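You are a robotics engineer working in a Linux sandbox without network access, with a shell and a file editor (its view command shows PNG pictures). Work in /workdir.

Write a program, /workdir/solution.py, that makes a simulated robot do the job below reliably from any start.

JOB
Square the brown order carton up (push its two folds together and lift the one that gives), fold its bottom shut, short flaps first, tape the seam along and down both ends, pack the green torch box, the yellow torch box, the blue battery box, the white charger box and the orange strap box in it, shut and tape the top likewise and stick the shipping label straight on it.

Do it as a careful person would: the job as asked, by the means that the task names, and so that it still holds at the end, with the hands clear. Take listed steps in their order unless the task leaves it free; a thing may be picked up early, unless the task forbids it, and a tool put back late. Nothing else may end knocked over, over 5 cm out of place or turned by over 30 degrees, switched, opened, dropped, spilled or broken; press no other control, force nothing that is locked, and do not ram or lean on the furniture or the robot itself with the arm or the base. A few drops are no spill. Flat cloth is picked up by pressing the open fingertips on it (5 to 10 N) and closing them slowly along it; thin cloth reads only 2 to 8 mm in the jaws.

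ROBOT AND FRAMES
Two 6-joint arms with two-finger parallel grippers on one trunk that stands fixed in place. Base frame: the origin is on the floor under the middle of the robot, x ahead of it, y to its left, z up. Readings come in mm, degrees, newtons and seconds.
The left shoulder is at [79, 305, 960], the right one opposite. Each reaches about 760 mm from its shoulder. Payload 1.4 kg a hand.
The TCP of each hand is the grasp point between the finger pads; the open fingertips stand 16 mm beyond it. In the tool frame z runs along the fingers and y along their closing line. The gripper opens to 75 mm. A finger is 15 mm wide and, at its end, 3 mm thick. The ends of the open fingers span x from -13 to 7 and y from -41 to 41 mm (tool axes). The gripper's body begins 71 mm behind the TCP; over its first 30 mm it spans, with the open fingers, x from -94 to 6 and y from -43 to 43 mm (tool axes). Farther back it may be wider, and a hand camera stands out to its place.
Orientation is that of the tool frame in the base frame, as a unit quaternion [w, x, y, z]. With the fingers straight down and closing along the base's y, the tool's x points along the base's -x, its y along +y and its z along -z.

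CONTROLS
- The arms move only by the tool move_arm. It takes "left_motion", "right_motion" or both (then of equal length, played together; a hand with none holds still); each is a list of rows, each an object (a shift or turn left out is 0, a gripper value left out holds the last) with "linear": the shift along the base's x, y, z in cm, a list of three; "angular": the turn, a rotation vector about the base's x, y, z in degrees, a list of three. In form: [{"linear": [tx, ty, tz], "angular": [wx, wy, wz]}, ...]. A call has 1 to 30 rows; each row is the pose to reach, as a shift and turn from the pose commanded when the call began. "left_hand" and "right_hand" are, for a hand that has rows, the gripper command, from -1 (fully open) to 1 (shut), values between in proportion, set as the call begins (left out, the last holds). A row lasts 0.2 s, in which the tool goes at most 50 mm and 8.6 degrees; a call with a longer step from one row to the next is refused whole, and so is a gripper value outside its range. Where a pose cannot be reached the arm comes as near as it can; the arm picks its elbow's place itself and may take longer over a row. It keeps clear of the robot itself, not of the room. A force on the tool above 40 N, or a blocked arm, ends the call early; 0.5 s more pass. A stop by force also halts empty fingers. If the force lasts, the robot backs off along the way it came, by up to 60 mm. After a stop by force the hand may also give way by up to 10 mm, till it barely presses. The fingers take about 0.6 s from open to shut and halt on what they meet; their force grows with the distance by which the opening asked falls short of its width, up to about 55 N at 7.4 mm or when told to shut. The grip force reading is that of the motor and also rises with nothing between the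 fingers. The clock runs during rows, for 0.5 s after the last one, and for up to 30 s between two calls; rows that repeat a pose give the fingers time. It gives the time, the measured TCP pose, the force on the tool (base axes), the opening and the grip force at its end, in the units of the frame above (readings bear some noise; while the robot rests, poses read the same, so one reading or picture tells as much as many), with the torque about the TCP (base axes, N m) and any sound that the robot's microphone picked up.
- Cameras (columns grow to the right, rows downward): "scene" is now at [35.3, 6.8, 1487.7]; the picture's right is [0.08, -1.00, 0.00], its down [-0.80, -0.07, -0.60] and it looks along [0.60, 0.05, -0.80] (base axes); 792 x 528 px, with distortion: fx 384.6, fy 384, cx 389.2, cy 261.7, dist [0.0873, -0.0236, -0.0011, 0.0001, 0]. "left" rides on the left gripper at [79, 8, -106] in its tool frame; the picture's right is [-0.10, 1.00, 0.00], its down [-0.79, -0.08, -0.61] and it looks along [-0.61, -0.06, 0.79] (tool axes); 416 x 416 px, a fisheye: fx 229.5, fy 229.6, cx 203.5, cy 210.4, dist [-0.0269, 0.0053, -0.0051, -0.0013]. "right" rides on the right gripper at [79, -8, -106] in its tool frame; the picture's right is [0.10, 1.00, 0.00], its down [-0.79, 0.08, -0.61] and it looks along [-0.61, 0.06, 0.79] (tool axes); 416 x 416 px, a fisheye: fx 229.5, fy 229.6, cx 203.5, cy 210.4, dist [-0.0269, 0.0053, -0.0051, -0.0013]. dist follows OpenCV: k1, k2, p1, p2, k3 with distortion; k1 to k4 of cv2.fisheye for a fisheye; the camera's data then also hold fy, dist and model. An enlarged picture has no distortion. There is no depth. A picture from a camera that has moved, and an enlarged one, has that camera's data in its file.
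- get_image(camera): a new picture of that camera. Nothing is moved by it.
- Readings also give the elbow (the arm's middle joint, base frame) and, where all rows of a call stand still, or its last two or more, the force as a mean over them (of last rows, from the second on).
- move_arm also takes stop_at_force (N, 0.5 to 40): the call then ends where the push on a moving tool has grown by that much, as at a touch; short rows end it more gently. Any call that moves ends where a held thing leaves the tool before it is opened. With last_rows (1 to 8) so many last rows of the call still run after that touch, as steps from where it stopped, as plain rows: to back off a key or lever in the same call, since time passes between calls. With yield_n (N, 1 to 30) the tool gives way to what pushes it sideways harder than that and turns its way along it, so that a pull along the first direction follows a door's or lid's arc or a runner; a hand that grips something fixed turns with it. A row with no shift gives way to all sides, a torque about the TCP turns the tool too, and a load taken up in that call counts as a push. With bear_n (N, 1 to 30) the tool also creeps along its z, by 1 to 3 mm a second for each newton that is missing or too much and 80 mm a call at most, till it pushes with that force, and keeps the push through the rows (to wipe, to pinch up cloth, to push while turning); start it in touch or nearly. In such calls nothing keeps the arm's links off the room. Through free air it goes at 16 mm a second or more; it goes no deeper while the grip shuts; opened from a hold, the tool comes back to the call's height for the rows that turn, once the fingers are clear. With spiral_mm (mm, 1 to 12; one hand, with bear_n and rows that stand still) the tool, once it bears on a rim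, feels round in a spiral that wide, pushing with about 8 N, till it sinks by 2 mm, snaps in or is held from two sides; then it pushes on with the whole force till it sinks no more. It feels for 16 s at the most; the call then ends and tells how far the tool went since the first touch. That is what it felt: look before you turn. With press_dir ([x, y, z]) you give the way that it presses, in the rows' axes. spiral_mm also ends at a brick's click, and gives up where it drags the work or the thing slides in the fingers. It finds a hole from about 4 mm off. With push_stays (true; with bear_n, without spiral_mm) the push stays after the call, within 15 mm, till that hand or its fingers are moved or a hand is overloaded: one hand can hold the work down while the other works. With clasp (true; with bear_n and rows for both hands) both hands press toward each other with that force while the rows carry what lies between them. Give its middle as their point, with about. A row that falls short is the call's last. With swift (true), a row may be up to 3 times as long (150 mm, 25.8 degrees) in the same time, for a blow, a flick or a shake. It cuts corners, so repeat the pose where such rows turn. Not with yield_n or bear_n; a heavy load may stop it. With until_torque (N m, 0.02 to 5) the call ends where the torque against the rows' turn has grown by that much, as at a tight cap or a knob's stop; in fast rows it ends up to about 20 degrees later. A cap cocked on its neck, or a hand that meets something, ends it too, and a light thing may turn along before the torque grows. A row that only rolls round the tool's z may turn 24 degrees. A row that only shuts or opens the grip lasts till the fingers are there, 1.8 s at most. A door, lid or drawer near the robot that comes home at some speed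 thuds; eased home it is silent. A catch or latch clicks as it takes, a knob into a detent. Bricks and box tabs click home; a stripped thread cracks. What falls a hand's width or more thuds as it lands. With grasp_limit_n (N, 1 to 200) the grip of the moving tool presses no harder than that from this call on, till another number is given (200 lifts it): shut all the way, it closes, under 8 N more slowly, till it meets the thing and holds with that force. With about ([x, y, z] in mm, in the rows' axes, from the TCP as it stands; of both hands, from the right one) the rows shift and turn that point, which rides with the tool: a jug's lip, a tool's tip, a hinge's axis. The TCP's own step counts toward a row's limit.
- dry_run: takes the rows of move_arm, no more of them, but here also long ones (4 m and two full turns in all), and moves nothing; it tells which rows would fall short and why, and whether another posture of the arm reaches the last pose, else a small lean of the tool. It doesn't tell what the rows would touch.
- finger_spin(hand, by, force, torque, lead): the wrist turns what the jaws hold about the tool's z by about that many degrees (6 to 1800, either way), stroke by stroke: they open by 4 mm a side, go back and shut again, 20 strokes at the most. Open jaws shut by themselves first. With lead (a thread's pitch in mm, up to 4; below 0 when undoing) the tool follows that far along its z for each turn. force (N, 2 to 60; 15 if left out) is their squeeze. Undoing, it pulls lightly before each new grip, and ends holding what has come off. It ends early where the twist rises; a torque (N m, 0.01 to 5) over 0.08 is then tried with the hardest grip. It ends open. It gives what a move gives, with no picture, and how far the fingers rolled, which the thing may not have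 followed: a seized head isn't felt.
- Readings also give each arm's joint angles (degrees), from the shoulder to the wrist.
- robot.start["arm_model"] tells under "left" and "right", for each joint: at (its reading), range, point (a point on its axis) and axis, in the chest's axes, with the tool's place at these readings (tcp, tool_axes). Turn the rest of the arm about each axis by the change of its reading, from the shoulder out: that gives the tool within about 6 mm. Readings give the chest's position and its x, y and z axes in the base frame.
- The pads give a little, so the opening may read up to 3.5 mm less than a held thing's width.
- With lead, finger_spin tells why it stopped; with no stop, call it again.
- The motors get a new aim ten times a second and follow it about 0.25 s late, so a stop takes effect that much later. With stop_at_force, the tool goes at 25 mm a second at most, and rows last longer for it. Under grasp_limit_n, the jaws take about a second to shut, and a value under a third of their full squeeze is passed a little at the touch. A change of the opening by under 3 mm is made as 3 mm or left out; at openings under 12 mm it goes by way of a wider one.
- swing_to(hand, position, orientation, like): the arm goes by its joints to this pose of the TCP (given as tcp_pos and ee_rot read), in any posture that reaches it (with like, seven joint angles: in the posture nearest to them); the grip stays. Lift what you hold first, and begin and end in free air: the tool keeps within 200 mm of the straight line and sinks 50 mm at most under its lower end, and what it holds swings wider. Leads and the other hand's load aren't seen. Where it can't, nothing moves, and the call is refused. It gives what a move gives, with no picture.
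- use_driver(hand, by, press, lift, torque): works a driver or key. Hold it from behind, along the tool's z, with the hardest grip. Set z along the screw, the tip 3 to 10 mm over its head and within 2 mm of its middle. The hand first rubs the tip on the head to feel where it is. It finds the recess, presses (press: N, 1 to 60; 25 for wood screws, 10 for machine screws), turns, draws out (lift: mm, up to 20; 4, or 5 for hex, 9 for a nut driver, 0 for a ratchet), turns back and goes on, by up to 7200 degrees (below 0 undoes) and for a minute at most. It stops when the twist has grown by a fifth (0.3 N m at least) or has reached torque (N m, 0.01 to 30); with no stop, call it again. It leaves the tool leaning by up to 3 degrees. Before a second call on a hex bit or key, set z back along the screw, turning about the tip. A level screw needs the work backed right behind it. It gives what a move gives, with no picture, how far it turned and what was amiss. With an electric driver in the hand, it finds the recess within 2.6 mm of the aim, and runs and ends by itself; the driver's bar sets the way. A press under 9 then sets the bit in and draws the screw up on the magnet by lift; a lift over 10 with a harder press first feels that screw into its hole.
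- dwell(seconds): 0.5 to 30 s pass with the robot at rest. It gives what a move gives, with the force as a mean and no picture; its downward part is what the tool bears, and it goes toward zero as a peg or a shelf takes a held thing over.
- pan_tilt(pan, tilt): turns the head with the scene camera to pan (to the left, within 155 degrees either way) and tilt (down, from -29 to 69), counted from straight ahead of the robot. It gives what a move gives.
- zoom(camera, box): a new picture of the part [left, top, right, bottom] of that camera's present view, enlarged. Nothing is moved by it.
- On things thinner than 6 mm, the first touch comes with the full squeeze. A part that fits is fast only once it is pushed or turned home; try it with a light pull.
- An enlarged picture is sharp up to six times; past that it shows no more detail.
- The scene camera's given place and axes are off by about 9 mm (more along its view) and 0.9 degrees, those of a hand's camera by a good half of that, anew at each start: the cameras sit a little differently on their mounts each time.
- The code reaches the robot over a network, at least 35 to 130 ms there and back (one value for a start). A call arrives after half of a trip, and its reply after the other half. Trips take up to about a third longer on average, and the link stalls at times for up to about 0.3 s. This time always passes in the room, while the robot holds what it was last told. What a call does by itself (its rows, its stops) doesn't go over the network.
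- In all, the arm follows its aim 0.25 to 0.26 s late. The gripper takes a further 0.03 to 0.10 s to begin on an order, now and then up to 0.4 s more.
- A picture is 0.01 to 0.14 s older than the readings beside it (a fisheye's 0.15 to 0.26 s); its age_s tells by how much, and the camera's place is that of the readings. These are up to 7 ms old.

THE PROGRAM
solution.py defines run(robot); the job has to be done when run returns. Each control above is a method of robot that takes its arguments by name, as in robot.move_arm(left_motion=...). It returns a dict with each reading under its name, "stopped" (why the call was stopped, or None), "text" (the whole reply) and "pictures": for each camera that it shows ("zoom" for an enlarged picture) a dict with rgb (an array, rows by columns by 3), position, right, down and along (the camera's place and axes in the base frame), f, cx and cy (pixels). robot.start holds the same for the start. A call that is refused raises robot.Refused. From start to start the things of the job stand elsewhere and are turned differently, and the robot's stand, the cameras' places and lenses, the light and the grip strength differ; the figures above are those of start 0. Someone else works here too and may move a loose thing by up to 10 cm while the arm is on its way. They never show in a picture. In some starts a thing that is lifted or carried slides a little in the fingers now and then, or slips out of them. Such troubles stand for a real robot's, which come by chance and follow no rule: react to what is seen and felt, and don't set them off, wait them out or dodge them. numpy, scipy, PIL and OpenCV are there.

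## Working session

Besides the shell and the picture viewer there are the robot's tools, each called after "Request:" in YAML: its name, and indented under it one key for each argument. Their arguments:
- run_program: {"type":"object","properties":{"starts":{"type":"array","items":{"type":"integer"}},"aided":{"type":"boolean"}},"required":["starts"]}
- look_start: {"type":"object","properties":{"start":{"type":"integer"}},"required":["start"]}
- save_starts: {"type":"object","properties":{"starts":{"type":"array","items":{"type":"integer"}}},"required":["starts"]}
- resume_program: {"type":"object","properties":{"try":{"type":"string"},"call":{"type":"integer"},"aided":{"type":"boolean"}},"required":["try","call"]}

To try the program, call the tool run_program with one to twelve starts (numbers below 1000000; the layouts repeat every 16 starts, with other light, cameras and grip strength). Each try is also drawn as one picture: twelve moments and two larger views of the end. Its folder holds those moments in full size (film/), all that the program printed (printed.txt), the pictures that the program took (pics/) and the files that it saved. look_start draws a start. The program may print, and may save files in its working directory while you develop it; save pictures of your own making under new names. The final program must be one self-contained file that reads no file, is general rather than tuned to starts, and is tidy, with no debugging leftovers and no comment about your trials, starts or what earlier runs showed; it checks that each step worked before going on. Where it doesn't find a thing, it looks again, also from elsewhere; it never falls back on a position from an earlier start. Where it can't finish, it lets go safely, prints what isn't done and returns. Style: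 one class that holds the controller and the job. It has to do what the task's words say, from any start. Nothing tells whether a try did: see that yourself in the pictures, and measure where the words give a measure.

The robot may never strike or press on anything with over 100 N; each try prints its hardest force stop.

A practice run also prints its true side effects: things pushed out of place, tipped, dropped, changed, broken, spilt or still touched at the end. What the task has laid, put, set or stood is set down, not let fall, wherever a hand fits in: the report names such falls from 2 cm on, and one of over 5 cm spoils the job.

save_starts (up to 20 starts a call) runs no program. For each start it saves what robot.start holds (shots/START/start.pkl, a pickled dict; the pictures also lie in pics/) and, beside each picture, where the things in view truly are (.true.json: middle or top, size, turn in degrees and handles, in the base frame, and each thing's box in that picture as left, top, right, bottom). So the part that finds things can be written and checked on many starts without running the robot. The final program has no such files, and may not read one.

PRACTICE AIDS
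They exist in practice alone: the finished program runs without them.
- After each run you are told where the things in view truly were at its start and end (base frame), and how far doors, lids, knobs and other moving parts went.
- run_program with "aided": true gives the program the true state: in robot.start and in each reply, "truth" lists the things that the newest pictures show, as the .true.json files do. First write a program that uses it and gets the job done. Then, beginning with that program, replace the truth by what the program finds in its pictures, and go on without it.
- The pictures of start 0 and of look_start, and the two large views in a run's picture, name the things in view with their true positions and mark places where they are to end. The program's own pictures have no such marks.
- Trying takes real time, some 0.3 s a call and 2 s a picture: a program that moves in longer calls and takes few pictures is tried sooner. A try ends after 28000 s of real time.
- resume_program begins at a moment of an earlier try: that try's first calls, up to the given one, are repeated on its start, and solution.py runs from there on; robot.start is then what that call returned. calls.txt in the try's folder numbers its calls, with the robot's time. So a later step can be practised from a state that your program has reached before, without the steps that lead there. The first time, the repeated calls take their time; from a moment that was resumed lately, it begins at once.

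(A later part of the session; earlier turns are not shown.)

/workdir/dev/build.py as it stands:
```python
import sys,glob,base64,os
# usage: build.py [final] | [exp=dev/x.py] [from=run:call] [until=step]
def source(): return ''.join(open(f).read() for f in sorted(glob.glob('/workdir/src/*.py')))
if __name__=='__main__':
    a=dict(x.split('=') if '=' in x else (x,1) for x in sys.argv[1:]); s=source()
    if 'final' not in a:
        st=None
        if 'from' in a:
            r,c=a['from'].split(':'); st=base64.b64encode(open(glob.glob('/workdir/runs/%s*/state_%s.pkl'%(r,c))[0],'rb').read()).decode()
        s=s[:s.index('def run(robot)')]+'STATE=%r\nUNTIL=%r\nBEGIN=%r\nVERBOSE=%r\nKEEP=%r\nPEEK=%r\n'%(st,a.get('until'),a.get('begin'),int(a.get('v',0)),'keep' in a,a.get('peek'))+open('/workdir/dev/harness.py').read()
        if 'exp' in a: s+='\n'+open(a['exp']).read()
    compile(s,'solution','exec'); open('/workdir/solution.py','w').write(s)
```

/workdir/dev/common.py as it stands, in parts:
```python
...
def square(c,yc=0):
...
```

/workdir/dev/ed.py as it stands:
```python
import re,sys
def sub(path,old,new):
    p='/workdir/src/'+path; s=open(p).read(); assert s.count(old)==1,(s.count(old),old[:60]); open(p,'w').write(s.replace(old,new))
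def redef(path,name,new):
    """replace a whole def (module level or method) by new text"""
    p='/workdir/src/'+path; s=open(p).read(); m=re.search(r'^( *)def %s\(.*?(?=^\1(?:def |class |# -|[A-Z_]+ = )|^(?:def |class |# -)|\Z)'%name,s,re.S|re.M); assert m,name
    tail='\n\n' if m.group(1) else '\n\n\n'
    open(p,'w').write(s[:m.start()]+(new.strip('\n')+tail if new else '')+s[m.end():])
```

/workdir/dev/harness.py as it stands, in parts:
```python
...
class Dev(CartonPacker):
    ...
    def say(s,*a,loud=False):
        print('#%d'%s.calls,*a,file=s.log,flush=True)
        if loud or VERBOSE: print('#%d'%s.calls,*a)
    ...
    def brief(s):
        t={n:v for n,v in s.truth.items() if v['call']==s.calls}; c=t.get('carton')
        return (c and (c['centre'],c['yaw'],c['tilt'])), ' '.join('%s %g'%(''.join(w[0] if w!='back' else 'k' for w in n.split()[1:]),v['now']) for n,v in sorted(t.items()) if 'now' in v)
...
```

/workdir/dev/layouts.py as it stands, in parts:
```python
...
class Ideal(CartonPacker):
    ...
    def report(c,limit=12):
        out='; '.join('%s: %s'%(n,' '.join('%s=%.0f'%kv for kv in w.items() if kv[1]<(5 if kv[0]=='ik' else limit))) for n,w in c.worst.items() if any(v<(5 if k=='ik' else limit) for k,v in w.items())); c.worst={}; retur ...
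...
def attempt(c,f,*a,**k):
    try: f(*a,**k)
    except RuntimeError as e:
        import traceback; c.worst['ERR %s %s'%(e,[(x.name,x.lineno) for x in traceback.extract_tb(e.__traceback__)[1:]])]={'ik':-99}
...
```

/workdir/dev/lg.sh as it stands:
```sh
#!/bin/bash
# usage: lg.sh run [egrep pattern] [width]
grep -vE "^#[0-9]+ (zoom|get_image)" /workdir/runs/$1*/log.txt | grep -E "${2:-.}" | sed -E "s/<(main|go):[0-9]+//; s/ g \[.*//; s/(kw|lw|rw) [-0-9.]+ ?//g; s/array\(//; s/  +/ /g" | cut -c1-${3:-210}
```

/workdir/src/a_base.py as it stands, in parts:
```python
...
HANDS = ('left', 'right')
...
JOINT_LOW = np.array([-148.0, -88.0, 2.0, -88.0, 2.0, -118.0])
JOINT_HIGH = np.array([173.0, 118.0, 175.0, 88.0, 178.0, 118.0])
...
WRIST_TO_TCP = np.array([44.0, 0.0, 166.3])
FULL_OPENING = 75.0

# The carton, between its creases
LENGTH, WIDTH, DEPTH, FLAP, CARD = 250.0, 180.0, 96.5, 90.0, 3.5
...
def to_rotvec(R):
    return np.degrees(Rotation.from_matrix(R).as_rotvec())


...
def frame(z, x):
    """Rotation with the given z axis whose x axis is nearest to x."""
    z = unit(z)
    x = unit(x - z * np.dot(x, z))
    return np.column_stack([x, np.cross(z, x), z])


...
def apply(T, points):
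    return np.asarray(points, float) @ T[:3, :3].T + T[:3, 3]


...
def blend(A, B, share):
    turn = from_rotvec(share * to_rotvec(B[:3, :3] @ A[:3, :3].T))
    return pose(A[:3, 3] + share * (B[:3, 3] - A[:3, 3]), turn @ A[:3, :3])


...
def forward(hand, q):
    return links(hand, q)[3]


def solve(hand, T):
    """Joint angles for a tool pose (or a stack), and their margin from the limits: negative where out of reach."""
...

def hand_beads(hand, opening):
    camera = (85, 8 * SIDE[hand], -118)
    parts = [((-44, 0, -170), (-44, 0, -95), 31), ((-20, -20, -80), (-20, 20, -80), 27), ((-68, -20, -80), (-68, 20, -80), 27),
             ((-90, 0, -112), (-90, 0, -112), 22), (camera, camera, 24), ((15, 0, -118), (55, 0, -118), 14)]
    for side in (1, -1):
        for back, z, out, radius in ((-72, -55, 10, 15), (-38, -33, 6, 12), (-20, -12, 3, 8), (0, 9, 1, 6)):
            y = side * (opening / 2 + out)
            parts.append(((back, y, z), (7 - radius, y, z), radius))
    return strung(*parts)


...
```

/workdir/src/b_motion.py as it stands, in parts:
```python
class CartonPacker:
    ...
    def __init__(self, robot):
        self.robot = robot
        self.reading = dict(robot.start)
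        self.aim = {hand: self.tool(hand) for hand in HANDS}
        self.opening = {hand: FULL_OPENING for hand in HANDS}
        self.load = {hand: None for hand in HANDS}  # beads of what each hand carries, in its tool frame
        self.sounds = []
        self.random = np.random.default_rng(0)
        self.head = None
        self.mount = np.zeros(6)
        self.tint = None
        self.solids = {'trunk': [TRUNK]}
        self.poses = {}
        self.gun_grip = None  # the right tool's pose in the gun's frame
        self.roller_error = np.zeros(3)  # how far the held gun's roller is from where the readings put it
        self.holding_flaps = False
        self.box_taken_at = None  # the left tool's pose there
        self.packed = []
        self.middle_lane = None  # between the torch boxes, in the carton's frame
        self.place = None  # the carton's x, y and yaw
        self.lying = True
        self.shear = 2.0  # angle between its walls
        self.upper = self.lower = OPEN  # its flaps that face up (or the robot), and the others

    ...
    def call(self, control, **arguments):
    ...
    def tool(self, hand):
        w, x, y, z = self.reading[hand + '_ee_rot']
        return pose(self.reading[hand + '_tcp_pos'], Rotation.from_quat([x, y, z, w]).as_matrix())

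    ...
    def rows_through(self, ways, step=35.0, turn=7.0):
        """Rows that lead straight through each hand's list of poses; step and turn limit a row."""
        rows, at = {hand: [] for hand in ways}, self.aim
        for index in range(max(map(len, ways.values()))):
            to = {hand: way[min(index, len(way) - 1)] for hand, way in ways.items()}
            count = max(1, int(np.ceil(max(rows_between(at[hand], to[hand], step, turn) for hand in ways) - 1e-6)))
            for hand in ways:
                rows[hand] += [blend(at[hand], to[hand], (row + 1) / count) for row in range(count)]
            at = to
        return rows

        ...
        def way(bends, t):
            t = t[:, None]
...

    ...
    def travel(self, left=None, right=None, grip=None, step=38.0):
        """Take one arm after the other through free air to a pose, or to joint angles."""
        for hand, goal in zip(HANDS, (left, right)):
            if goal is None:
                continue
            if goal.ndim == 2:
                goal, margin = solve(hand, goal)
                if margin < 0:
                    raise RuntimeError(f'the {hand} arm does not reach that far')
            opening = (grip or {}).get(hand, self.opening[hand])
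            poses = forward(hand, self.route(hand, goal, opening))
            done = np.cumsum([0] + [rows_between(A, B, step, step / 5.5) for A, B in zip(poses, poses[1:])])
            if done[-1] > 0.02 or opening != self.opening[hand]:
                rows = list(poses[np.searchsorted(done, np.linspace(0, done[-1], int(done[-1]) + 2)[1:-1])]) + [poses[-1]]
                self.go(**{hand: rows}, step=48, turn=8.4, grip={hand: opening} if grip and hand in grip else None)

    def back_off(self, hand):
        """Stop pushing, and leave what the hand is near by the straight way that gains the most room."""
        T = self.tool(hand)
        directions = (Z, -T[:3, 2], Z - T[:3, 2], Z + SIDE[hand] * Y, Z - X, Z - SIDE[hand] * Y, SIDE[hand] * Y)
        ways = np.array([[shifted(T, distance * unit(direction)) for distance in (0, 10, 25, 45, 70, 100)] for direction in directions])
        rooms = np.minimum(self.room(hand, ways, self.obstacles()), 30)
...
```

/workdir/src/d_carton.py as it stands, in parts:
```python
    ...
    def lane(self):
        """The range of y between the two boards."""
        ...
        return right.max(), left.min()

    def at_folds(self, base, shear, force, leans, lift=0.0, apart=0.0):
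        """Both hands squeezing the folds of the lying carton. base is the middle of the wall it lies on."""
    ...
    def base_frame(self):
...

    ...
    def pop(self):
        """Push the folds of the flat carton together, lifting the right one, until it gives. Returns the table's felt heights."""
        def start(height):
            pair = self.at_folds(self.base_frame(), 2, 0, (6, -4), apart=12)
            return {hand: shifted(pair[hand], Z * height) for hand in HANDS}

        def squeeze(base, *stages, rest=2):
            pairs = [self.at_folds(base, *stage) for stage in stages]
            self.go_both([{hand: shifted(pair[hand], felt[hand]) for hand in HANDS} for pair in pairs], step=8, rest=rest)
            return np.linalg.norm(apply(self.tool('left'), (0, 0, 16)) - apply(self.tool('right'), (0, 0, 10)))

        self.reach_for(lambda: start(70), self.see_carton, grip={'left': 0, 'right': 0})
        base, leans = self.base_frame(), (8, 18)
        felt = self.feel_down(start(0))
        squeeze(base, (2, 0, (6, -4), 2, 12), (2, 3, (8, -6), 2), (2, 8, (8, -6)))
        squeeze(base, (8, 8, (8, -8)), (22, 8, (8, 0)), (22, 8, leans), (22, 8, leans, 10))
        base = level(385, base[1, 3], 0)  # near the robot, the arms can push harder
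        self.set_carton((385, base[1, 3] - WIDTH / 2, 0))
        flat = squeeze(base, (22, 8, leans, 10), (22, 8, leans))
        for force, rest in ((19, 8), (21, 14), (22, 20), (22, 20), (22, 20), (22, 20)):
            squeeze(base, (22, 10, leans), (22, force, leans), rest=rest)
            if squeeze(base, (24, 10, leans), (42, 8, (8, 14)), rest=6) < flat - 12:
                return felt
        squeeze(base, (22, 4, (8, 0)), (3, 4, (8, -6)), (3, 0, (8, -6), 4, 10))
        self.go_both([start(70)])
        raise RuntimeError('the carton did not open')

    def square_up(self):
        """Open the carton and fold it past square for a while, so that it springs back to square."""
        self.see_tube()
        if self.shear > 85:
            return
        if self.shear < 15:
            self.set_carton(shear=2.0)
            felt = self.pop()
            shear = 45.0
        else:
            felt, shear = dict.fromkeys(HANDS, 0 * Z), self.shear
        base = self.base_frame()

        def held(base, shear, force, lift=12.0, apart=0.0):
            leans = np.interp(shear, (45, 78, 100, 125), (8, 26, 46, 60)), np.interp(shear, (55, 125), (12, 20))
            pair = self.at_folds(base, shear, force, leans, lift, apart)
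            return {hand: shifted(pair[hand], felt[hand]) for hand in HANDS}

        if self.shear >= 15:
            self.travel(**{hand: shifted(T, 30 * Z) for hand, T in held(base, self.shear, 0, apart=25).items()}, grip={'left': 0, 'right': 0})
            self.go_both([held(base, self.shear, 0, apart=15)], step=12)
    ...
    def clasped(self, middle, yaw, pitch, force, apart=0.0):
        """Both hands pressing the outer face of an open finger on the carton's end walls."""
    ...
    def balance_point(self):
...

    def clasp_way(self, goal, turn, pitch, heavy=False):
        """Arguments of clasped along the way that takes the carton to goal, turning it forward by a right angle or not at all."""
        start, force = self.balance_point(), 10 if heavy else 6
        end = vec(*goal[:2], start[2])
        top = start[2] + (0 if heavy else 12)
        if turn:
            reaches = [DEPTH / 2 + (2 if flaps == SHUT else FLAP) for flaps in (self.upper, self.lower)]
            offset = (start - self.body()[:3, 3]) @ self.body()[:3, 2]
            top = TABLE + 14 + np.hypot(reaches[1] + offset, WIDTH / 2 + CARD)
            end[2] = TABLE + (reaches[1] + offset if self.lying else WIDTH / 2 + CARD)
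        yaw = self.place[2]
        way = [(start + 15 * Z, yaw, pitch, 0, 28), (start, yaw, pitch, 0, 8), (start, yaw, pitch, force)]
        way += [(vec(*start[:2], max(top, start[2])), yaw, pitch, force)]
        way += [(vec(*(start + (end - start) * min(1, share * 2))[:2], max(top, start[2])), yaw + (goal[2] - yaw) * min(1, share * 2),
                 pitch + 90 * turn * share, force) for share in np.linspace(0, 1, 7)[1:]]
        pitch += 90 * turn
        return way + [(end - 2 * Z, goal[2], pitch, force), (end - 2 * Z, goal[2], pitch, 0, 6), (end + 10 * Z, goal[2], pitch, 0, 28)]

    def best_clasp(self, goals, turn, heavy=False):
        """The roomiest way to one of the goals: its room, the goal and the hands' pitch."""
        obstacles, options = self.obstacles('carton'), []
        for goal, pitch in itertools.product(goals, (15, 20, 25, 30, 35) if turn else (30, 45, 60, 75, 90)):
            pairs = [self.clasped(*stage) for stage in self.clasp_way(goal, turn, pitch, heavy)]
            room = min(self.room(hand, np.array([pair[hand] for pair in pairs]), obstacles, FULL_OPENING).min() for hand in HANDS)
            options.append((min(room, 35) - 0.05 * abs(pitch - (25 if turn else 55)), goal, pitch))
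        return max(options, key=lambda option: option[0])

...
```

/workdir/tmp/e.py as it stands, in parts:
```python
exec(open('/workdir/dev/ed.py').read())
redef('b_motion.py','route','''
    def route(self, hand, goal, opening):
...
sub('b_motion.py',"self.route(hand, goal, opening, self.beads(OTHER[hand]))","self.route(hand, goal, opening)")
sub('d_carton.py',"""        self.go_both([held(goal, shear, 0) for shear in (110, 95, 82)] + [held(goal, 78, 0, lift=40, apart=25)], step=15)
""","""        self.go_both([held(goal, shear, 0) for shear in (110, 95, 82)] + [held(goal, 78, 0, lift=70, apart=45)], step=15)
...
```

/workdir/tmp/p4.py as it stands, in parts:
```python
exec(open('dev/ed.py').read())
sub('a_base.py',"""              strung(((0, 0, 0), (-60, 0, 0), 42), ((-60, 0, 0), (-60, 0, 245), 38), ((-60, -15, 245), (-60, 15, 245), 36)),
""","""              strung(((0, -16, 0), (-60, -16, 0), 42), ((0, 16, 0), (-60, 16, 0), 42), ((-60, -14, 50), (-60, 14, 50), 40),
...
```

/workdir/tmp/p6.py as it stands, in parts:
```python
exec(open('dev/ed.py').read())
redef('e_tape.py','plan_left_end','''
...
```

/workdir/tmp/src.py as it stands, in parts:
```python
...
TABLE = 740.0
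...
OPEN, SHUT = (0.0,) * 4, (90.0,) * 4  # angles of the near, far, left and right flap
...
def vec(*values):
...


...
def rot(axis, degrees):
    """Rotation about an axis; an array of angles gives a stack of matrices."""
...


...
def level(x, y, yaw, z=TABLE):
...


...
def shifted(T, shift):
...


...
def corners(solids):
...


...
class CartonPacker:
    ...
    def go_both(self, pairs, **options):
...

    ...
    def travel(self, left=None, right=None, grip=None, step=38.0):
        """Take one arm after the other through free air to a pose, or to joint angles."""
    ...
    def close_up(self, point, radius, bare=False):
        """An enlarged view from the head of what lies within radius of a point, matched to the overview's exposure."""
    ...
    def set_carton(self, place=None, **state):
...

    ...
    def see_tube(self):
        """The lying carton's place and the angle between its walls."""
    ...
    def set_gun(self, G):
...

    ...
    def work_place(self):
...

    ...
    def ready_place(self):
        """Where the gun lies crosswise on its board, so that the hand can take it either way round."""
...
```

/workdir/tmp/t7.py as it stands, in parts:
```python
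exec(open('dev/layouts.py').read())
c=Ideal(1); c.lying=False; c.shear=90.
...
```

```bash
cd /workdir; cat > tmp/ed1.py <<'E'
exec(open('dev/ed.py').read())
sub('a_base.py','''def hand_beads(hand, opening):''','''def reachable(hand, T):
    """The pose itself or, beyond a joint's limit, the least lean of it that keeps the fingertips in place."""
    def miss(q):
        P = forward(hand, q)
        return np.concatenate([apply(P, (0, 0, 12)) - apply(T, (0, 0, 12)), 0.5 * to_rotvec(P[:3, :3] @ T[:3, :3].T)])

    q, margin = solve(hand, T)
    if margin >= 0:
        return T
    low = np.maximum(JOINT_LOW, (-180, -180, 20, -180, 0, -180))
    nearest = least_squares(miss, q.clip(low + 1, JOINT_HIGH - 1), bounds=(low + 0.1, JOINT_HIGH - 0.1))
    if np.linalg.norm(nearest.fun) > 10:
        raise RuntimeError(f'the {hand} arm does not reach that far')
    return forward(hand, nearest.x)


def hand_beads(hand, opening):''')
sub('b_motion.py','''        self.opening = {hand: FULL''','''        self.adrift = set()  # hands whose commanded pose is only roughly known since a call was stopped
        self.opening = {hand: FULL''')
sub('b_motion.py','''                self.aim = {hand: self.tool(hand) for hand in HANDS}
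                return trouble, rows''','''                self.aim, self.adrift = {hand: self.tool(hand) for hand in HANDS}, set(HANDS)
                return trouble, rows''')
sub('b_motion.py','''        rows, at = {hand: [] for hand in ways}, self.aim
        for index in range(max(map(len, ways.values()))):
            to = {hand: way[min(index, len(way) - 1)] for hand, way in ways.items()}
''','''        rows, at = {hand: [] for hand in ways}, self.aim
        for index in range(max(map(len, ways.values()))):
            to = {hand: reachable(hand, way[min(index, len(way) - 1)]) for hand, way in ways.items()}
''')
sub('b_motion.py','''[blend(at[hand], to[hand], (row + 1) / count) for row in range(count)]''','''[reachable(hand, blend(at[hand], to[hand], (row + 1) / count)) for row in range(count)]''')
sub('b_motion.py','''                goal, margin = solve(hand, goal)
                if margin < 0:
                    raise RuntimeError(f'the {hand} arm does not reach that far')
''','''                goal, _ = solve(hand, reachable(hand, goal))
''')
sub('b_motion.py','''grip={hand: opening} if grip and hand in grip else None)
''','''grip={hand: opening} if grip and hand in grip else None)
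            if hand in self.adrift:
                x, y, z, w = Rotation.from_matrix(self.aim[hand][:3, :3]).as_quat().tolist()
                self.call('swing_to', hand=hand, position=self.aim[hand][:3, 3].tolist(), orientation=[w, x, y, z],
                          like=self.reading[hand + '_joint angles'])
                self.adrift.remove(hand)
''')
sub('d_carton.py','''        for force, rest in ((19, 8), (21, 14), (22, 20), (22, 20), (22, 20), (22, 20)):
            squeeze(base, (22, 10, leans), (22, force, leans), rest=rest)
            if squeeze(base, (24, 10, leans), (42, 8, (8, 14)), rest=6) < flat - 12:
                return felt
''','''        soft, firm = (self.at_folds(base, 22, force, leans)['right'] for force in (0, 15))
        force = min(21, 15 * LONGEST_LAG / np.linalg.norm((firm - soft)[:3, 3]))
        for rest in (8, 14) + (20,) * 14:
            squeeze(base, (22, 10, leans), (22, force, leans), rest=rest)
            if squeeze(base, (24, 10, leans), (42, 8, (8, 14)), rest=6) < flat - 12:
                self.see_tube()
                if self.shear > 15:
                    return felt, base
                break
''')
sub('d_carton.py','''until it gives. Returns the table's felt heights."""''','''until it gives.

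        Returns the heights at which the hands felt the table, and the carton's base frame.
        """''')
sub('d_carton.py','''            felt = self.pop()
            shear = 45.0
        else:
            felt, shear = dict.fromkeys(HANDS, 0 * Z), self.shear
        base = self.base_frame()
''','''            felt, base = self.pop()
            shear = 45.0
        else:
            felt, base, shear = dict.fromkeys(HANDS, 0 * Z), self.base_frame(), self.shear
''')
sub('a_base.py','''FULL_OPENING = 75.0
''','''FULL_OPENING = 75.0
LONGEST_LAG = 100.0  # an arm that stays much farther behind its command counts as blocked
''')
E
python3 tmp/ed1.py; grep -n "self.shear >= 15" -B3 -A4 src/d_carton.py
```

```text
83-            pair = self.at_folds(base, shear, force, leans, lift, apart)
84-            return {hand: shifted(pair[hand], felt[hand]) for hand in HANDS}
85-
86:        if self.shear >= 15:
87-            self.travel(**{hand: shifted(T, 30 * Z) for hand, T in held(base, self.shear, 0, apart=25).items()}, grip={'left': 0, 'right': 0})
88-            self.go_both([held(base, self.shear, 0, apart=15)], step=12)
89-        right, left = self.lane()
90-        goal = level(410, max(right + 145, left - 330), 0)
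```

```bash
cd /workdir; bash dev/lg.sh 120_start26 '.' 170 | sed -n '/STEP 3/,/STEP 4/p' | tail -12;  bash dev/lg.sh 120_start30 '.' 170 | sed -n '/STEP 3/,/STEP 4/p' | tail -8; grep -E "^#8[0-6] (zoom|get)" runs/120_start26/log.txt | cut -c1-200; cat runs/120_start26/printed.txt | tail -5 | cut -c1-200
```

```text
#78 see_carton [423.2 132.8 0.7] 92.8 ('err', [ 1.2, -0.2, -0.1]), 0.2, 93.8)
#79 travel:791<reach_for:1079 l p [424.6 333.3 848.7] lag [-1.1 -2. 0. ] F [-0.3 0.4 0.5] w 74.9 q [-24 24 157 -71 43 -9]
#80 travel:791<reach_for:1079 r p [427.3 -67.8 848. ] lag [1.1 2.3 0.7] F [ 0.3 -0.4 0.8] w 74.7 q [ 34 29 150 -75 98 8]
#81 see_carton [423. 133. 0.6] 92.6 ('err', [ 1. , 0. , -0.1]), 0.1, 93.8)
#82 carry_carton:1197<turn_carton:1222 l p [422.3 300.7 835.2] lag [ -9. -24. -0.8] F [-0.6 6.3 1.4] w 74.5 q [-18 30 160 -81 47 -5]
#82 carry_carton:1197<turn_carton:1222 r p [426.5 -34.4 841. ] lag [-6.5 29.2 14.4] F [-0.9 -6.4 -0.9] w 74.1 q [ 39 34 146 -77 102 10]
#84 carry_carton:1198<turn_carton:1222 l p [383.4 206.5 892.7] lag [ 1.3 -23.8 -9.6] F [-0.1 8.1 5.5] w 74.5 q [ 3 37 83 73 63 3]
#84 carry_carton:1198<turn_carton:1222 r p [ 383.5 -129.7 896.3] lag [ 2.5 18.7 -12.9] F [ 0.4 -6.6 5.1] w 74.3 q [13 38 82 69 60 15]
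#85 carry_carton:1199<turn_carton:1222 l p [385.2 232.6 883.7] lag [0.2 1.8 1.7] F [-1.4 -0.1 -2. ] w 74.9 q [ 0 39 82 74 65 -1]
#85 carry_carton:1199<turn_carton:1222 r p [ 384.7 -162. 882.7] lag [ 0.7 -0.6 2.7] F [0.6 1.3 0.2] w 74.7 q [ 9 39 82 70 63 10]
#86 see_carton [500.8 30.4 -2.9] 92.3 ('err', [ 4.3, 0.4, -0.8]), -0.4, 91.5)
#86 STEP 4 bring it within reach t=160
#75 carry_carton:1197<turn_carton:1222 l p [413.7 91.8 839.8] lag [ -5.3 -27. 13.5] F [-0.7 6.9 -0.5] w 74.5 q [ 31 26 155 -74 94 11]
#75 carry_carton:1197<turn_carton:1222 r p [ 418.6 -244.7 835.1] lag [-10.3 24. 2.6] F [ 0.1 -7.4 0. ] w 74.5 q [ -5 24 161 -74 59 -2]
#77 carry_carton:1198<turn_carton:1222 l p [383.5 168.9 882.4] lag [ 1.9 -22.3 0.8] F [-4.2 6.4 2.7] w 74.5 q [ 8 43 78 75 62 9]
#77 carry_carton:1198<turn_carton:1222 r p [ 386.4 -169.3 882.4] lag [-1.2 22.7 0.9] F [-0.5 -5.8 2.1] w 74.5 q [ 8 43 78 75 62 9]
#78 carry_carton:1199<turn_carton:1222 l p [383.2 195. 882.3] lag [2. 3.4 3.1] F [-0.9 -0.3 -0.4] w 74.9 q [ 5 43 77 78 63 5]
#78 carry_carton:1199<turn_carton:1222 r p [ 384.2 -196.2 883.2] lag [ 0.9 -2.4 2.2] F [ 1.9 1. -0.9] w 74.9 q [ 4 43 77 78 63 5]
#79 see_carton [379. -1.2 2.3] 85.9 ('err', [ 1. , -1.2, -0.8]), -0.0, 86.0)
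#79 STEP 4 bring it within reach t=141
#81 zoom close_up:836<locate:889 (([422.0, 127.0, 742.0], -90.0, 0), 'ktf -0 kw 86.2 lbf -0 ltf -0 lw 93.8 rbf -0 rtf -0.1 rw 93.8')
#86 zoom close_up:836<locate:889 (([405.0, 31.0, 879.0], -92.0, 90), 'fbf 0.2 ftf 1.2 lbf -0 ltf -0.1 lw 91.5 rbf -0 rtf -0.1 rw 91.5')
Trouble in trying to fold the bottom shut: the left arm does not reach that far
#120 Trouble ('the left arm does not reach that far') travel:785<reach_for:1079<fold_flaps:1310
Trouble in trying to fold the bottom shut: the left arm does not reach that far
Not done: fold the bottom shut; tape the bottom; tip it over; stand it upright; pack the boxes; bring it within reach; spread the long flaps; fold the top shut; tape the top; put the tape gun back; la
#124 END step 5 t=249 cpu=27
```

```bash
cd /workdir; cat > tmp/ed1.py <<'E'
exec(open('dev/ed.py').read())
redef('d_carton.py','square_up','''
    def square_up(self):
        """Open the carton and fold it past square for a while, so that it springs back to square."""
        def held(base, shear, force, lift=12.0, apart=0.0):
            leans = np.interp(shear, (45, 78, 100, 125), (8, 26, 46, 60)), np.interp(shear, (55, 125), (12, 20))
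            pair = self.at_folds(base, shear, force, leans, lift, apart)
            return {hand: shifted(pair[hand], felt[hand]) for hand in HANDS}

        self.see_tube()
        if self.shear > 85:
            return
        if self.shear < 15:
            self.set_carton(shear=2.0)
            (felt, base), shear = self.pop(), 45.0
        else:
            felt, base, shear = dict.fromkeys(HANDS, 0 * Z), self.base_frame(), self.shear
            self.travel(**{hand: shifted(T, 30 * Z) for hand, T in held(base, shear, 0, apart=25).items()}, grip={'left': 0, 'right': 0})
            self.go_both([held(base, shear, 0, apart=15)], step=12)
        right, left = self.lane()
        goal = level(410, max(right + 145, left - 330), 0)
        self.go_both([held(blend(base, goal, share), shear + (78 - shear) * share, 4.5) for share in np.linspace(0, 1, 5)]
                     + [held(goal, shear, 4) for shear in (90, 102, 115, 127)], step=10, rest=2)
        self.call('dwell', seconds=10)
        self.go_both([held(goal, shear, 0) for shear in (110, 95, 82)] + [held(goal, 78, 0, lift=70, apart=45)], step=15)
        self.set_carton((*goal[:2, 3], 0), shear=90.0)
        self.see_tube()
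        if self.shear < 85:
            raise RuntimeError('the carton is not square')
''')
E
python3 tmp/ed1.py; cat > dev/e71.py <<'E'
def main(c):
    right,left=c.lane(); goals=[(x,y,0) for x in (385,400) for y in {np.clip(0,right+150,left-150),(right+left)/2}]
    room,goal,pitch=c.best_clasp(goals,True); c.say(room,goal,pitch,loud=True)
    for st in c.clasp_way(goal,True,pitch)[1:]:
        c.go_both([c.clasped(*st)],step=12,turn=5,rest=2); c.close_up(st[0],330); t=c.truth
        c.say(st[0],st[2:4],'L',apply(c.tool('left'),(1,-40.5,16)),'R',apply(c.tool('right'),(1,40.5,16)),c.brief()[0],[(t[k]['centre'],t[k]['now']) for k in('carton left wall','carton right wall') if k in t and t[k]['call']==c.calls],loud=True)
E
python3 dev/build.py exp=dev/e71.py from=120_start26:81
```

```text
(no output)
```

Request:
resume_program:
  try: "120_start26"
  call: 81
  aided: true

```text
start 26: the program ran to its end; ended at 171 s after 26 calls; force stops 0; side effects: none; picture: runs/122_start26/film.png
truly, at the start (base frame, mm): green torch box middle [430.0, 571.0, 776.0], turned 71.0 degrees; brown order carton inside top [461.0, 220.0, 833.0], turned -78.0 degrees; yellow torch box middle [515.0, 542.0, 776.0], turned 71.0 degrees; blue battery box middle [574.0, 467.0, 759.0], turned 71.0 degrees; white charger box middle [608.0, 565.0, 765.0], turned 71.0 degrees; orange strap box middle [657.0, 493.0, 760.0], turned 71.0 degrees; shipping label middle [631.0, -324.0, 823.0], turned -91.0 degrees; brown order carton back bottom flap middle [448.0, 33.0, 752.0], turned to 0.0 degrees (shut 90.0, open 0.0); brown order carton left bottom flap middle [407.0, 244.0, 749.0], turned to 0.0 degrees (shut 90.0, open 0.0); brown order carton front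 bottom flap middle [411.0, 209.0, 742.0], turned to 0.0 degrees (shut 90.0, open 0.0); brown order carton left wall middle [495.0, 263.0, 749.0], turned to 2.0 degrees (shut 90.0, open 0.0); order board middle [544.0, 532.0, 744.0], turned 71.0 degrees; brown order carton back wall middle [540.0, 53.0, 752.0], turned to 178.0 degrees (shut 90.0, open 0.0); brown order carton left top flap middle [583.0, 282.0, 749.0], turned to 0.0 degrees (shut 90.0, open 0.0); brown order carton front top flap middle [594.0, 248.0, 742.0], turned to 0.0 degrees (shut 90.0, open 0.0); red tape gun middle [568.0, -167.0, 777.0], turned -1.0 degrees
truly, at the end (base frame, mm): brown order carton middle [292.0, 34.0, 874.0], turned -93.0 degrees; green torch box middle [430.0, 571.0, 776.0], turned 71.0 degrees; brown order carton inside top [382.0, 29.0, 919.0], turned -93.0 degrees; yellow torch box middle [515.0, 542.0, 776.0], turned 71.0 degrees; blue battery box middle [574.0, 467.0, 759.0], turned 71.0 degrees; white charger box middle [608.0, 565.0, 765.0], turned 71.0 degrees; orange strap box middle [657.0, 493.0, 760.0], turned 71.0 degrees; shipping label middle [631.0, -324.0, 823.0], turned -91.0 degrees; brown order carton left wall middle [391.0, 164.0, 877.0], turned to 95.2 degrees (shut 90.0, open 0.0); brown order carton right wall middle [377.0, -90.0, 876.0], turned to 95.2 degrees (shut 90.0, open 0.0); brown order carton left bottom flap middle [388.0, 164.0, 967.0], turned to -0.0 degrees (shut 90.0, open 0.0); brown order carton right bottom flap middle [374.0, -90.0, 966.0], turned to -0.0 degrees (shut 90.0, open 0.0); brown order carton right top flap middle [379.0, -89.0, 787.0], turned to 0.9 degrees (shut 90.0, open 0.0); brown order carton left top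 flap middle [393.0, 164.0, 787.0], turned to 0.0 degrees (shut 90.0, open 0.0); brown order carton back wall middle [476.0, 40.0, 879.0], turned to 84.8 degrees (shut 90.0, open 0.0); red tape gun middle [480.0, -309.0, 777.0], turned -78.0 degrees
truly, parts that move: brown order carton back bottom flap turns from 90 (shut) to 0 (open) degrees: 0 at the start, 0 to 0 on the way, -0 at the end; brown order carton left bottom flap turns from 90 (shut) to 0 (open) degrees: 0 at the start, 0 to 0 on the way, -0 at the end; brown order carton front bottom flap turns from 90 (shut) to 0 (open) degrees: 0 at the start, 0 to 0.2 on the way, 0.2 at the end; brown order carton left wall turns from 90 (shut) to 0 (open) degrees: 2 at the start, 2 to 135 on the way, 95.2 at the end; brown order carton back wall turns from 90 (shut) to 0 (open) degrees: 178 at the start, 45 to 178 on the way, 84.8 at the end; brown order carton left top flap turns from 90 (shut) to 0 (open) degrees: 0 at the start, 0 to 0 on the way, 0 at the end; brown order carton front top flap turns from 90 (shut) to 0 (open) degrees: 0 at the start, 0 to 0.4 on the way, 0.4 at the end; brown order carton back top flap turns from 90 (shut) to 0 (open) degrees: 0 at the start, 0 to 0 on the way, -0 at the end
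#81 13.405466625024019 (385, np.float64(35.92830853543873), 0) 15
#83 [423.  133.  833.4] (15, 0) L [421.8 268.4 834.1] R [423.5  -4.4 832.6] ([422.0, 127.0, 742.0], -90.0, 0) [([421.0, 260.0, 833.0], 93.8), ([423.0, 6.0, 834.0], 93.8)]
#85 [423.  133.  833.4] (15, 6) L [419.6 258.  834.9] R [422.4  10.  839.9] ([425.0, 127.0, 742.0], -89.0, 0) [([424.0, 259.0, 834.0], 93.1), ([427.0, 5.0, 834.0], 93.1)]
#87 [423.  133.  920.9] (15, 6) L [419.2 257.3 918. ] R [421.3   8.6 921.9] ([423.0, 126.0, 824.0], -89.0, 1) [([422.0, 258.0, 917.0], 93.8), ([425.0, 5.0, 915.0], 93.8)]
#89 [410.4 100.7 920.9] (np.float64(30.0), 6) L [407.7 225.2 918.8] R [408.2 -24.4 919.7] ([386.0, 95.0, 826.0], -90.0, 15) [([410.0, 226.0, 918.0], 94.3), ([410.0, -27.0, 911.0], 94.3)]
#91 [397.7  68.3 920.9] (np.float64(45.0), 6) L [396.1 194.2 923.3] R [395.6 -55.4 918. ] ([352.0, 66.0, 835.0], -91.0, 29) [([398.0, 196.0, 923.0], 95.2), ([396.0, -58.0, 908.0], 95.2)]
#93 [385.   35.9 920.9] (np.float64(60.0), 6) L [385.9 161.  923.4] R [382.5 -88.  920.7] ([321.0, 33.0, 850.0], -92.0, 44) [([388.0, 163.0, 923.0], 95.4), ([380.0, -90.0, 911.0], 95.4)]
#95 [385.   35.9 920.9] (np.float64(75.0), 6) L [385.2 160.2 921.7] R [382.8 -88.9 920.7] ([307.0, 32.0, 864.0], -92.0, 56) [([388.0, 162.0, 921.0], 95.4), ([379.0, -91.0, 911.0], 95.4)]
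#97 [385.   35.9 920.9] (np.float64(90.0), 6) L [385.  160.6 922.6] R [382.9 -88.7 922.1] ([300.0, 33.0, 877.0], -92.0, 65) [([388.0, 163.0, 922.0], 95.5), ([378.0, -91.0, 911.0], 95.5)]
#99 [385.   35.9 920.9] (np.float64(105.0), 6) L [385.4 160.4 921.6] R [382.3 -89.2 922.3] ([293.0, 33.0, 897.0], -93.0, 78) [([390.0, 162.0, 920.0], 95.5), ([375.0, -91.0, 911.0], 95.5)]
#101 [385.   35.9 876.2] (105, 6) L [386.9 161.2 879.2] R [384.9 -88.2 883.9] ([293.0, 32.0, 875.0], -93.0, 88) [([392.0, 163.0, 879.0], 96.4), ([377.0, -90.0, 876.0], 96.4)]
#103 [385.   35.9 876.2] (105, 0) L [385.8 168.2 876.4] R [384.1 -95.7 878.9] ([292.0, 34.0, 874.0], -93.0, 88) [([391.0, 164.0, 877.0], 95.2), ([377.0, -90.0, 876.0], 95.2)]
#105 [385.   35.9 888.2] (105, 0) L [384.9 190.2 885.3] R [ 384.1 -117.4  886. ] ([292.0, 34.0, 874.0], -93.0, 88) [([391.0, 164.0, 877.0], 95.2), ([377.0, -90.0, 876.0], 95.2)]
#105 END step 3 t=168 cpu=1
```

```bash
cd /workdir; cat > tmp/ed1.py <<'E'
exec(open('dev/ed.py').read())
redef('d_carton.py','clasp_way','''
    def clasp_way(self, goal, turn, pitch, heavy=False):
        """Arguments of clasped along the way that takes the carton to goal.

        To be turned, it is taken on the near side of its balance point: it then swings forward to hang a right angle further on.
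        """
        yaw, force = self.place[2], 10 if heavy else 6
        start = self.balance_point() - turn * rot(Z, yaw) @ (22, 0, 3)
        end, top = vec(*goal[:2], start[2]), start[2] + (0 if heavy else 12)
        if turn:
            ahead = ((np.vstack(corners(self.solids['carton'])) - start) @ rot(Z, yaw)[:, 0]).max()
            end[2], top = TABLE + ahead, TABLE + 16 + np.hypot(ahead, start[2] - TABLE)
        raised, over = vec(*start[:2], top), vec(*end[:2], top)
        way = [(start + 15 * Z, yaw, pitch, 0, 28), (start, yaw, pitch, 0, 8)]
        way += [(start + (raised - start) * share, yaw, pitch + 40 * turn * share, force) for share in (0, 0.5, 1)]
        way += [(raised + (over - raised) * share, yaw + (goal[2] - yaw) * share, pitch + turn * (40 + 30 * share), force)
                for share in (0.25, 0.5, 0.75, 1)]
        pitch += 70 * turn
        return way + [(end - 2 * Z, goal[2], pitch, force), (end - 2 * Z, goal[2], pitch, 0, 6), (end + 10 * Z, goal[2], pitch, 0, 28)]
''')
sub('d_carton.py','(15, 20, 25, 30, 35) if turn','(15, 22, 29, 36, 43) if turn')
sub('d_carton.py','abs(pitch - (25 if turn else 55))','abs(pitch - (29 if turn else 55))')
E
python3 tmp/ed1.py; sed -i 's/c.say(st\[0\],st\[2:4\]/c.say(st[0],np.round(st[2:4])/' dev/e71.py
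python3 dev/build.py exp=dev/e71.py from=120_start26:78; cat > tmp/t8.py <<'E'
exec(open('dev/layouts.py').read())
def one(s):
    c=Ideal(s); c.set_gun(c.ready_place()); right,left=c.lane(); c.set_carton((413,max(right+145,left-330),0),shear=94.); out=[]
    for k,(y,place) in enumerate(((0,None),(0,'work'),(70,None))):
        if place: c.upper=SHUT; c.shear=90.; c.set_carton(c.work_place()+(10,0,0))
        goals=[(x,yy,0) for x in (385,400) for yy in {np.clip(y,right+150,left-150),(right+left)/2}]
        r,g,p=c.best_clasp(goals,True); out.append('%s room %.0f -> %s p%d'%(c.place.round(),r,np.round(g[:2]),p)); attempt(c,c.turn_carton,y); out.append(c.report(8))
    return str(s)+' lane %.0f %.0f '%(right,left)+' | '.join(out)
from multiprocessing import Pool
for o in Pool(2).imap(one,[int(a) for a in sys.argv[1:]] or range(16)): print(o,flush=True)
E
python3 tmp/t8.py
```

```text
0 lane -208 302 [413. -28.   0.] room 35 -> [385.   0.] p29 |  | [435.   0.   2.] room 35 -> [385.   0.] p29 |  | [385.   0.   0.] room 27 -> [385.  47.] p36 | 
1 lane -147 326 [413.  -2.   0.] room 26 -> [385.  89.] p22 |  | [435.   0.   2.] room 35 -> [385.  89.] p29 | ERR the right arm has no free way [('turn_carton', 1248), ('carry_carton', 1221), ('reach_for', 1100), ('travel', 803), ('route', 792)]: ik=-99 | [435.   0.   2.] room 35 -> [385.  89.] p29 | ERR the right arm has no free way [('turn_carton', 1248), ('carry_carton', 1221), ('reach_for', 1100), ('travel', 803), ('route', 792)]: ik=-99
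2 lane -97 383 [413.  53.   0.] room 25 -> [385.  53.] p22 |  | [435.  43.   5.] room 29 -> [385.  53.] p29 |  | [385.  53.   0.] room 14 -> [385. 143.] p36 | 
3 lane -205 300 [413. -30.   0.] room 35 -> [385.   0.] p29 |  | [435.   0.   2.] room 35 -> [385.   0.] p29 |  | [385.   0.   0.] room 27 -> [385.  70.] p36 | 
4 lane -249 232 [413. -98.   0.] room 22 -> [385.   0.] p22 |  | [435.   0.   2.] room 35 -> [385.   0.] p29 |  | [385.   0.   0.] room 27 -> [385.  -9.] p36 | 
5 lane -205 328 [413.  -2.   0.] room 35 -> [385.   0.] p29 |  | [435.   0.   2.] room 35 -> [385.   0.] p29 |  | [385.   0.   0.] room 27 -> [385.  62.] p36 | 
6 lane -251 236 [413. -94.   0.] room 24 -> [385.   0.] p29 |  | [435.   0.   2.] room 35 -> [385.   0.] p29 |  | [385.   0.   0.] room 28 -> [385.  -7.] p43 | 
7 lane -196 302 [413. -28.   0.] room 22 -> [385.   0.] p22 |  | [435.   0.   2.] room 35 -> [385.   0.] p29 |  | [385.   0.   0.] room 27 -> [385.  53.] p36 | 
8 lane -158 395 [413.  65.   0.] room 20 -> [385.   0.] p36 |  | [435.   0.   2.] room 34 -> [385.   0.] p36 |  | [385.   0.   0.] room 27 -> [385.  70.] p36 | 
9 lane -196 268 [413. -51.   0.] room 34 -> [385.   0.] p29 |  | [435.   0.   2.] room 35 -> [385.   0.] p29 |  | [385.   0.   0.] room 27 -> [385.  36.] p36 | 
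10 lane -115 381 [413.  51.   0.] room 24 -> [385.  35.] p22 |  | [435.  25.   4.] room 35 -> [385.  35.] p29 |  | [385.  35.   0.] room 19 -> [385.  70.] p36 | 
11 lane -153 325 [413.  -5.   0.] room 22 -> [385.   0.] p22 |  | [435.   0.   2.] room 35 -> [385.   0.] p29 |  | [385.   0.   0.] room 27 -> [385.  86.] p36 | 
12 lane -251 265 [413. -65.   0.] room 29 -> [385.   0.] p29 |  | [435.   0.   2.] room 35 -> [385.   0.] p29 |  | [385.   0.   0.] room 28 -> [385.   7.] p43 | 
13 lane -211 318 [413. -12.   0.] room 35 -> [385.   0.] p29 |  | [435.   0.   2.] room 35 -> [385.   0.] p29 |  | [385.   0.   0.] room 27 -> [385.  53.] p36 | 
14 lane -249 250 [413. -80.   0.] room 23 -> [385.   0.] p22 |  | [435.   0.   2.] room 35 -> [385.   0.] p29 |  | [385.   0.   0.] room 22 -> [385.   0.] p36 | 
15 lane -159 335 [413.   5.   0.] room 33 -> [385.   0.] p29 |  | [435.   0.   2.] room 34 -> [385.   0.] p36 |  | [385.   0.   0.] room 27 -> [385.  88.] p36 | 
```

```bash
cd /workdir; python3 dev/build.py exp=dev/e71.py from=120_start26:81
```

```text
(no output)
```

Request:
resume_program:
  try: "120_start26"
  call: 81
  aided: true

```text
start 26: the program ran to its end; ended at 168 s after 24 calls; force stops 0; side effects: none; picture: runs/123_start26/film.png
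truly, at the start (base frame, mm): green torch box middle [430.0, 571.0, 776.0], turned 71.0 degrees; brown order carton inside top [461.0, 220.0, 833.0], turned -78.0 degrees; yellow torch box middle [515.0, 542.0, 776.0], turned 71.0 degrees; blue battery box middle [574.0, 467.0, 759.0], turned 71.0 degrees; white charger box middle [608.0, 565.0, 765.0], turned 71.0 degrees; orange strap box middle [657.0, 493.0, 760.0], turned 71.0 degrees; shipping label middle [631.0, -324.0, 823.0], turned -91.0 degrees; brown order carton back bottom flap middle [448.0, 33.0, 752.0], turned to 0.0 degrees (shut 90.0, open 0.0); brown order carton left bottom flap middle [407.0, 244.0, 749.0], turned to 0.0 degrees (shut 90.0, open 0.0); brown order carton front bottom flap middle [411.0, 209.0, 742.0], turned to 0.0 degrees (shut 90.0, open 0.0); brown order carton left wall middle [495.0, 263.0, 749.0], turned to 2.0 degrees (shut 90.0, open 0.0); order board middle [544.0, 532.0, 744.0], turned 71.0 degrees; brown order carton back wall middle [540.0, 53.0, 752.0], turned to 178.0 degrees (shut 90.0, open 0.0); brown order carton left top flap middle [583.0, 282.0, 749.0], turned to 0.0 degrees (shut 90.0, open 0.0); brown order carton front top flap middle [594.0, 248.0, 742.0], turned to 0.0 degrees (shut 90.0, open 0.0); red tape gun middle [568.0, -167.0, 777.0], turned -1.0 degrees
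truly, at the end (base frame, mm): brown order carton middle [359.0, 36.0, 879.0], turned -91.0 degrees; green torch box middle [430.0, 571.0, 776.0], turned 71.0 degrees; brown order carton inside top [451.0, 34.0, 921.0], turned -91.0 degrees; yellow torch box middle [515.0, 542.0, 776.0], turned 71.0 degrees; blue battery box middle [574.0, 467.0, 759.0], turned 71.0 degrees; white charger box middle [608.0, 565.0, 765.0], turned 71.0 degrees; orange strap box middle [657.0, 493.0, 760.0], turned 71.0 degrees; shipping label middle [631.0, -324.0, 823.0], turned -91.0 degrees; brown order carton right wall middle [448.0, -91.0, 879.0], turned to 91.3 degrees (shut 90.0, open 0.0); brown order carton left wall middle [454.0, 163.0, 879.0], turned to 91.3 degrees (shut 90.0, open 0.0); brown order carton left bottom flap middle [454.0, 163.0, 969.0], turned to -0.0 degrees (shut 90.0, open 0.0); brown order carton right bottom flap middle [448.0, -91.0, 969.0], turned to -0.0 degrees (shut 90.0, open 0.0); brown order carton right top flap middle [448.0, -91.0, 789.0], turned to -0.1 degrees (shut 90.0, open 0.0); brown order carton left top flap middle [454.0, 163.0, 789.0], turned to -0.0 degrees (shut 90.0, open 0.0); brown order carton front bottom flap middle [360.0, 36.0, 973.0], turned to 0.2 degrees (shut 90.0, open 0.0); brown order carton front top flap middle [360.0, 36.0, 785.0], turned to 1.2 degrees (shut 90.0, open 0.0)
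truly, parts that move: brown order carton back bottom flap turns from 90 (shut) to 0 (open) degrees: 0 at the start, 0 to 0 on the way, -0 at the end; brown order carton left bottom flap turns from 90 (shut) to 0 (open) degrees: 0 at the start, 0 to 0 on the way, -0 at the end; brown order carton front bottom flap turns from 90 (shut) to 0 (open) degrees: 0 at the start, 0 to 0.2 on the way, 0.2 at the end; brown order carton left wall turns from 90 (shut) to 0 (open) degrees: 2 at the start, 2 to 94.6 on the way, 91.3 at the end; brown order carton back wall turns from 90 (shut) to 0 (open) degrees: 178 at the start, 85.4 to 178 on the way, 88.5 at the end; brown order carton left top flap turns from 90 (shut) to 0 (open) degrees: 0 at the start, 0 to 0 on the way, -0 at the end; brown order carton front top flap turns from 90 (shut) to 0 (open) degrees: 0 at the start, 0 to 1.2 on the way, 1.2 at the end; brown order carton right wall turns from 90 (shut) to 0 (open) degrees: 93.8 at the start, 91.3 to 94.6 on the way, 91.3 at the end
#81 35.0 (385, np.float64(35.92830853543873), 0) 29
#83 [401.  132.8 830.4] [29  0] L [397.9 267.9 829.3] R [401.6  -5.7 827.2] ([422.0, 127.0, 742.0], -90.0, 0) [([421.0, 260.0, 833.0], 93.8), ([423.0, 6.0, 834.0], 93.8)]
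#85 [401.  132.8 830.4] [29  6] L [398.3 258.4 833.6] R [401.9   9.6 837.2] ([425.0, 128.0, 743.0], -89.0, 1) [([424.0, 259.0, 835.0], 93.3), ([427.0, 6.0, 834.0], 93.3)]
#87 [401.  132.8 885.2] [49.  6.] L [396.8 257.5 883.6] R [401.6   7.5 885.7] ([393.0, 127.0, 789.0], -89.0, 19) [([421.0, 258.0, 878.0], 93.9), ([424.0, 5.0, 873.0], 93.9)]
#89 [401.  132.8 940. ] [69  6] L [399.2 257.2 940.5] R [399.9   6.5 940. ] ([358.0, 128.0, 854.0], -91.0, 41) [([419.0, 259.0, 929.0], 94.6), ([417.0, 5.0, 918.0], 94.6)]
#91 [397.  108.6 940. ] [76.  6.] L [394.5 234.2 942.4] R [395.7 -16.5 940.5] ([341.0, 106.0, 863.0], -91.0, 50) [([413.0, 236.0, 928.0], 94.6), ([410.0, -18.0, 916.0], 94.6)]
#93 [393.   84.4 940. ] [84.  6.] L [392.6 209.5 942.6] R [391.8 -40.9 941.3] ([329.0, 82.0, 871.0], -92.0, 57) [([409.0, 211.0, 926.0], 94.6), ([403.0, -42.0, 916.0], 94.6)]
#95 [389.   60.2 940. ] [92.  6.] L [388.6 184.7 942.2] R [387.6 -65.1 940.3] ([317.0, 58.0, 879.0], -92.0, 65) [([404.0, 187.0, 924.0], 94.6), ([395.0, -66.0, 913.0], 94.6)]
#97 [385.   35.9 940. ] [99  6] L [385.4 161.4 941.6] R [382.6 -88.5 941.9] ([306.0, 35.0, 889.0], -93.0, 72) [([399.0, 164.0, 921.0], 94.6), ([387.0, -90.0, 914.0], 94.6)]
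#99 [385.   35.9 898.3] [99  6] L [390.  162.3 907.9] R [392.5 -87.6 913.4] ([306.0, 38.0, 872.0], -92.0, 81) [([400.0, 165.0, 887.0], 91.6), ([394.0, -89.0, 887.0], 91.6)]
#101 [385.   35.9 898.3] [99  0] L [385.2 168.6 897.8] R [384.2 -95.9 899.6] ([359.0, 36.0, 879.0], -91.0, 90) [([454.0, 163.0, 879.0], 91.3), ([448.0, -91.0, 879.0], 91.3)]
#103 [385.   35.9 910.3] [99  0] L [385.2 189.8 908.5] R [ 384.8 -117.4  907.6] ([359.0, 36.0, 879.0], -91.0, 90) [([454.0, 163.0, 879.0], 91.3), ([448.0, -91.0, 879.0], 91.3)]
#103 END step 3 t=166 cpu=1
```

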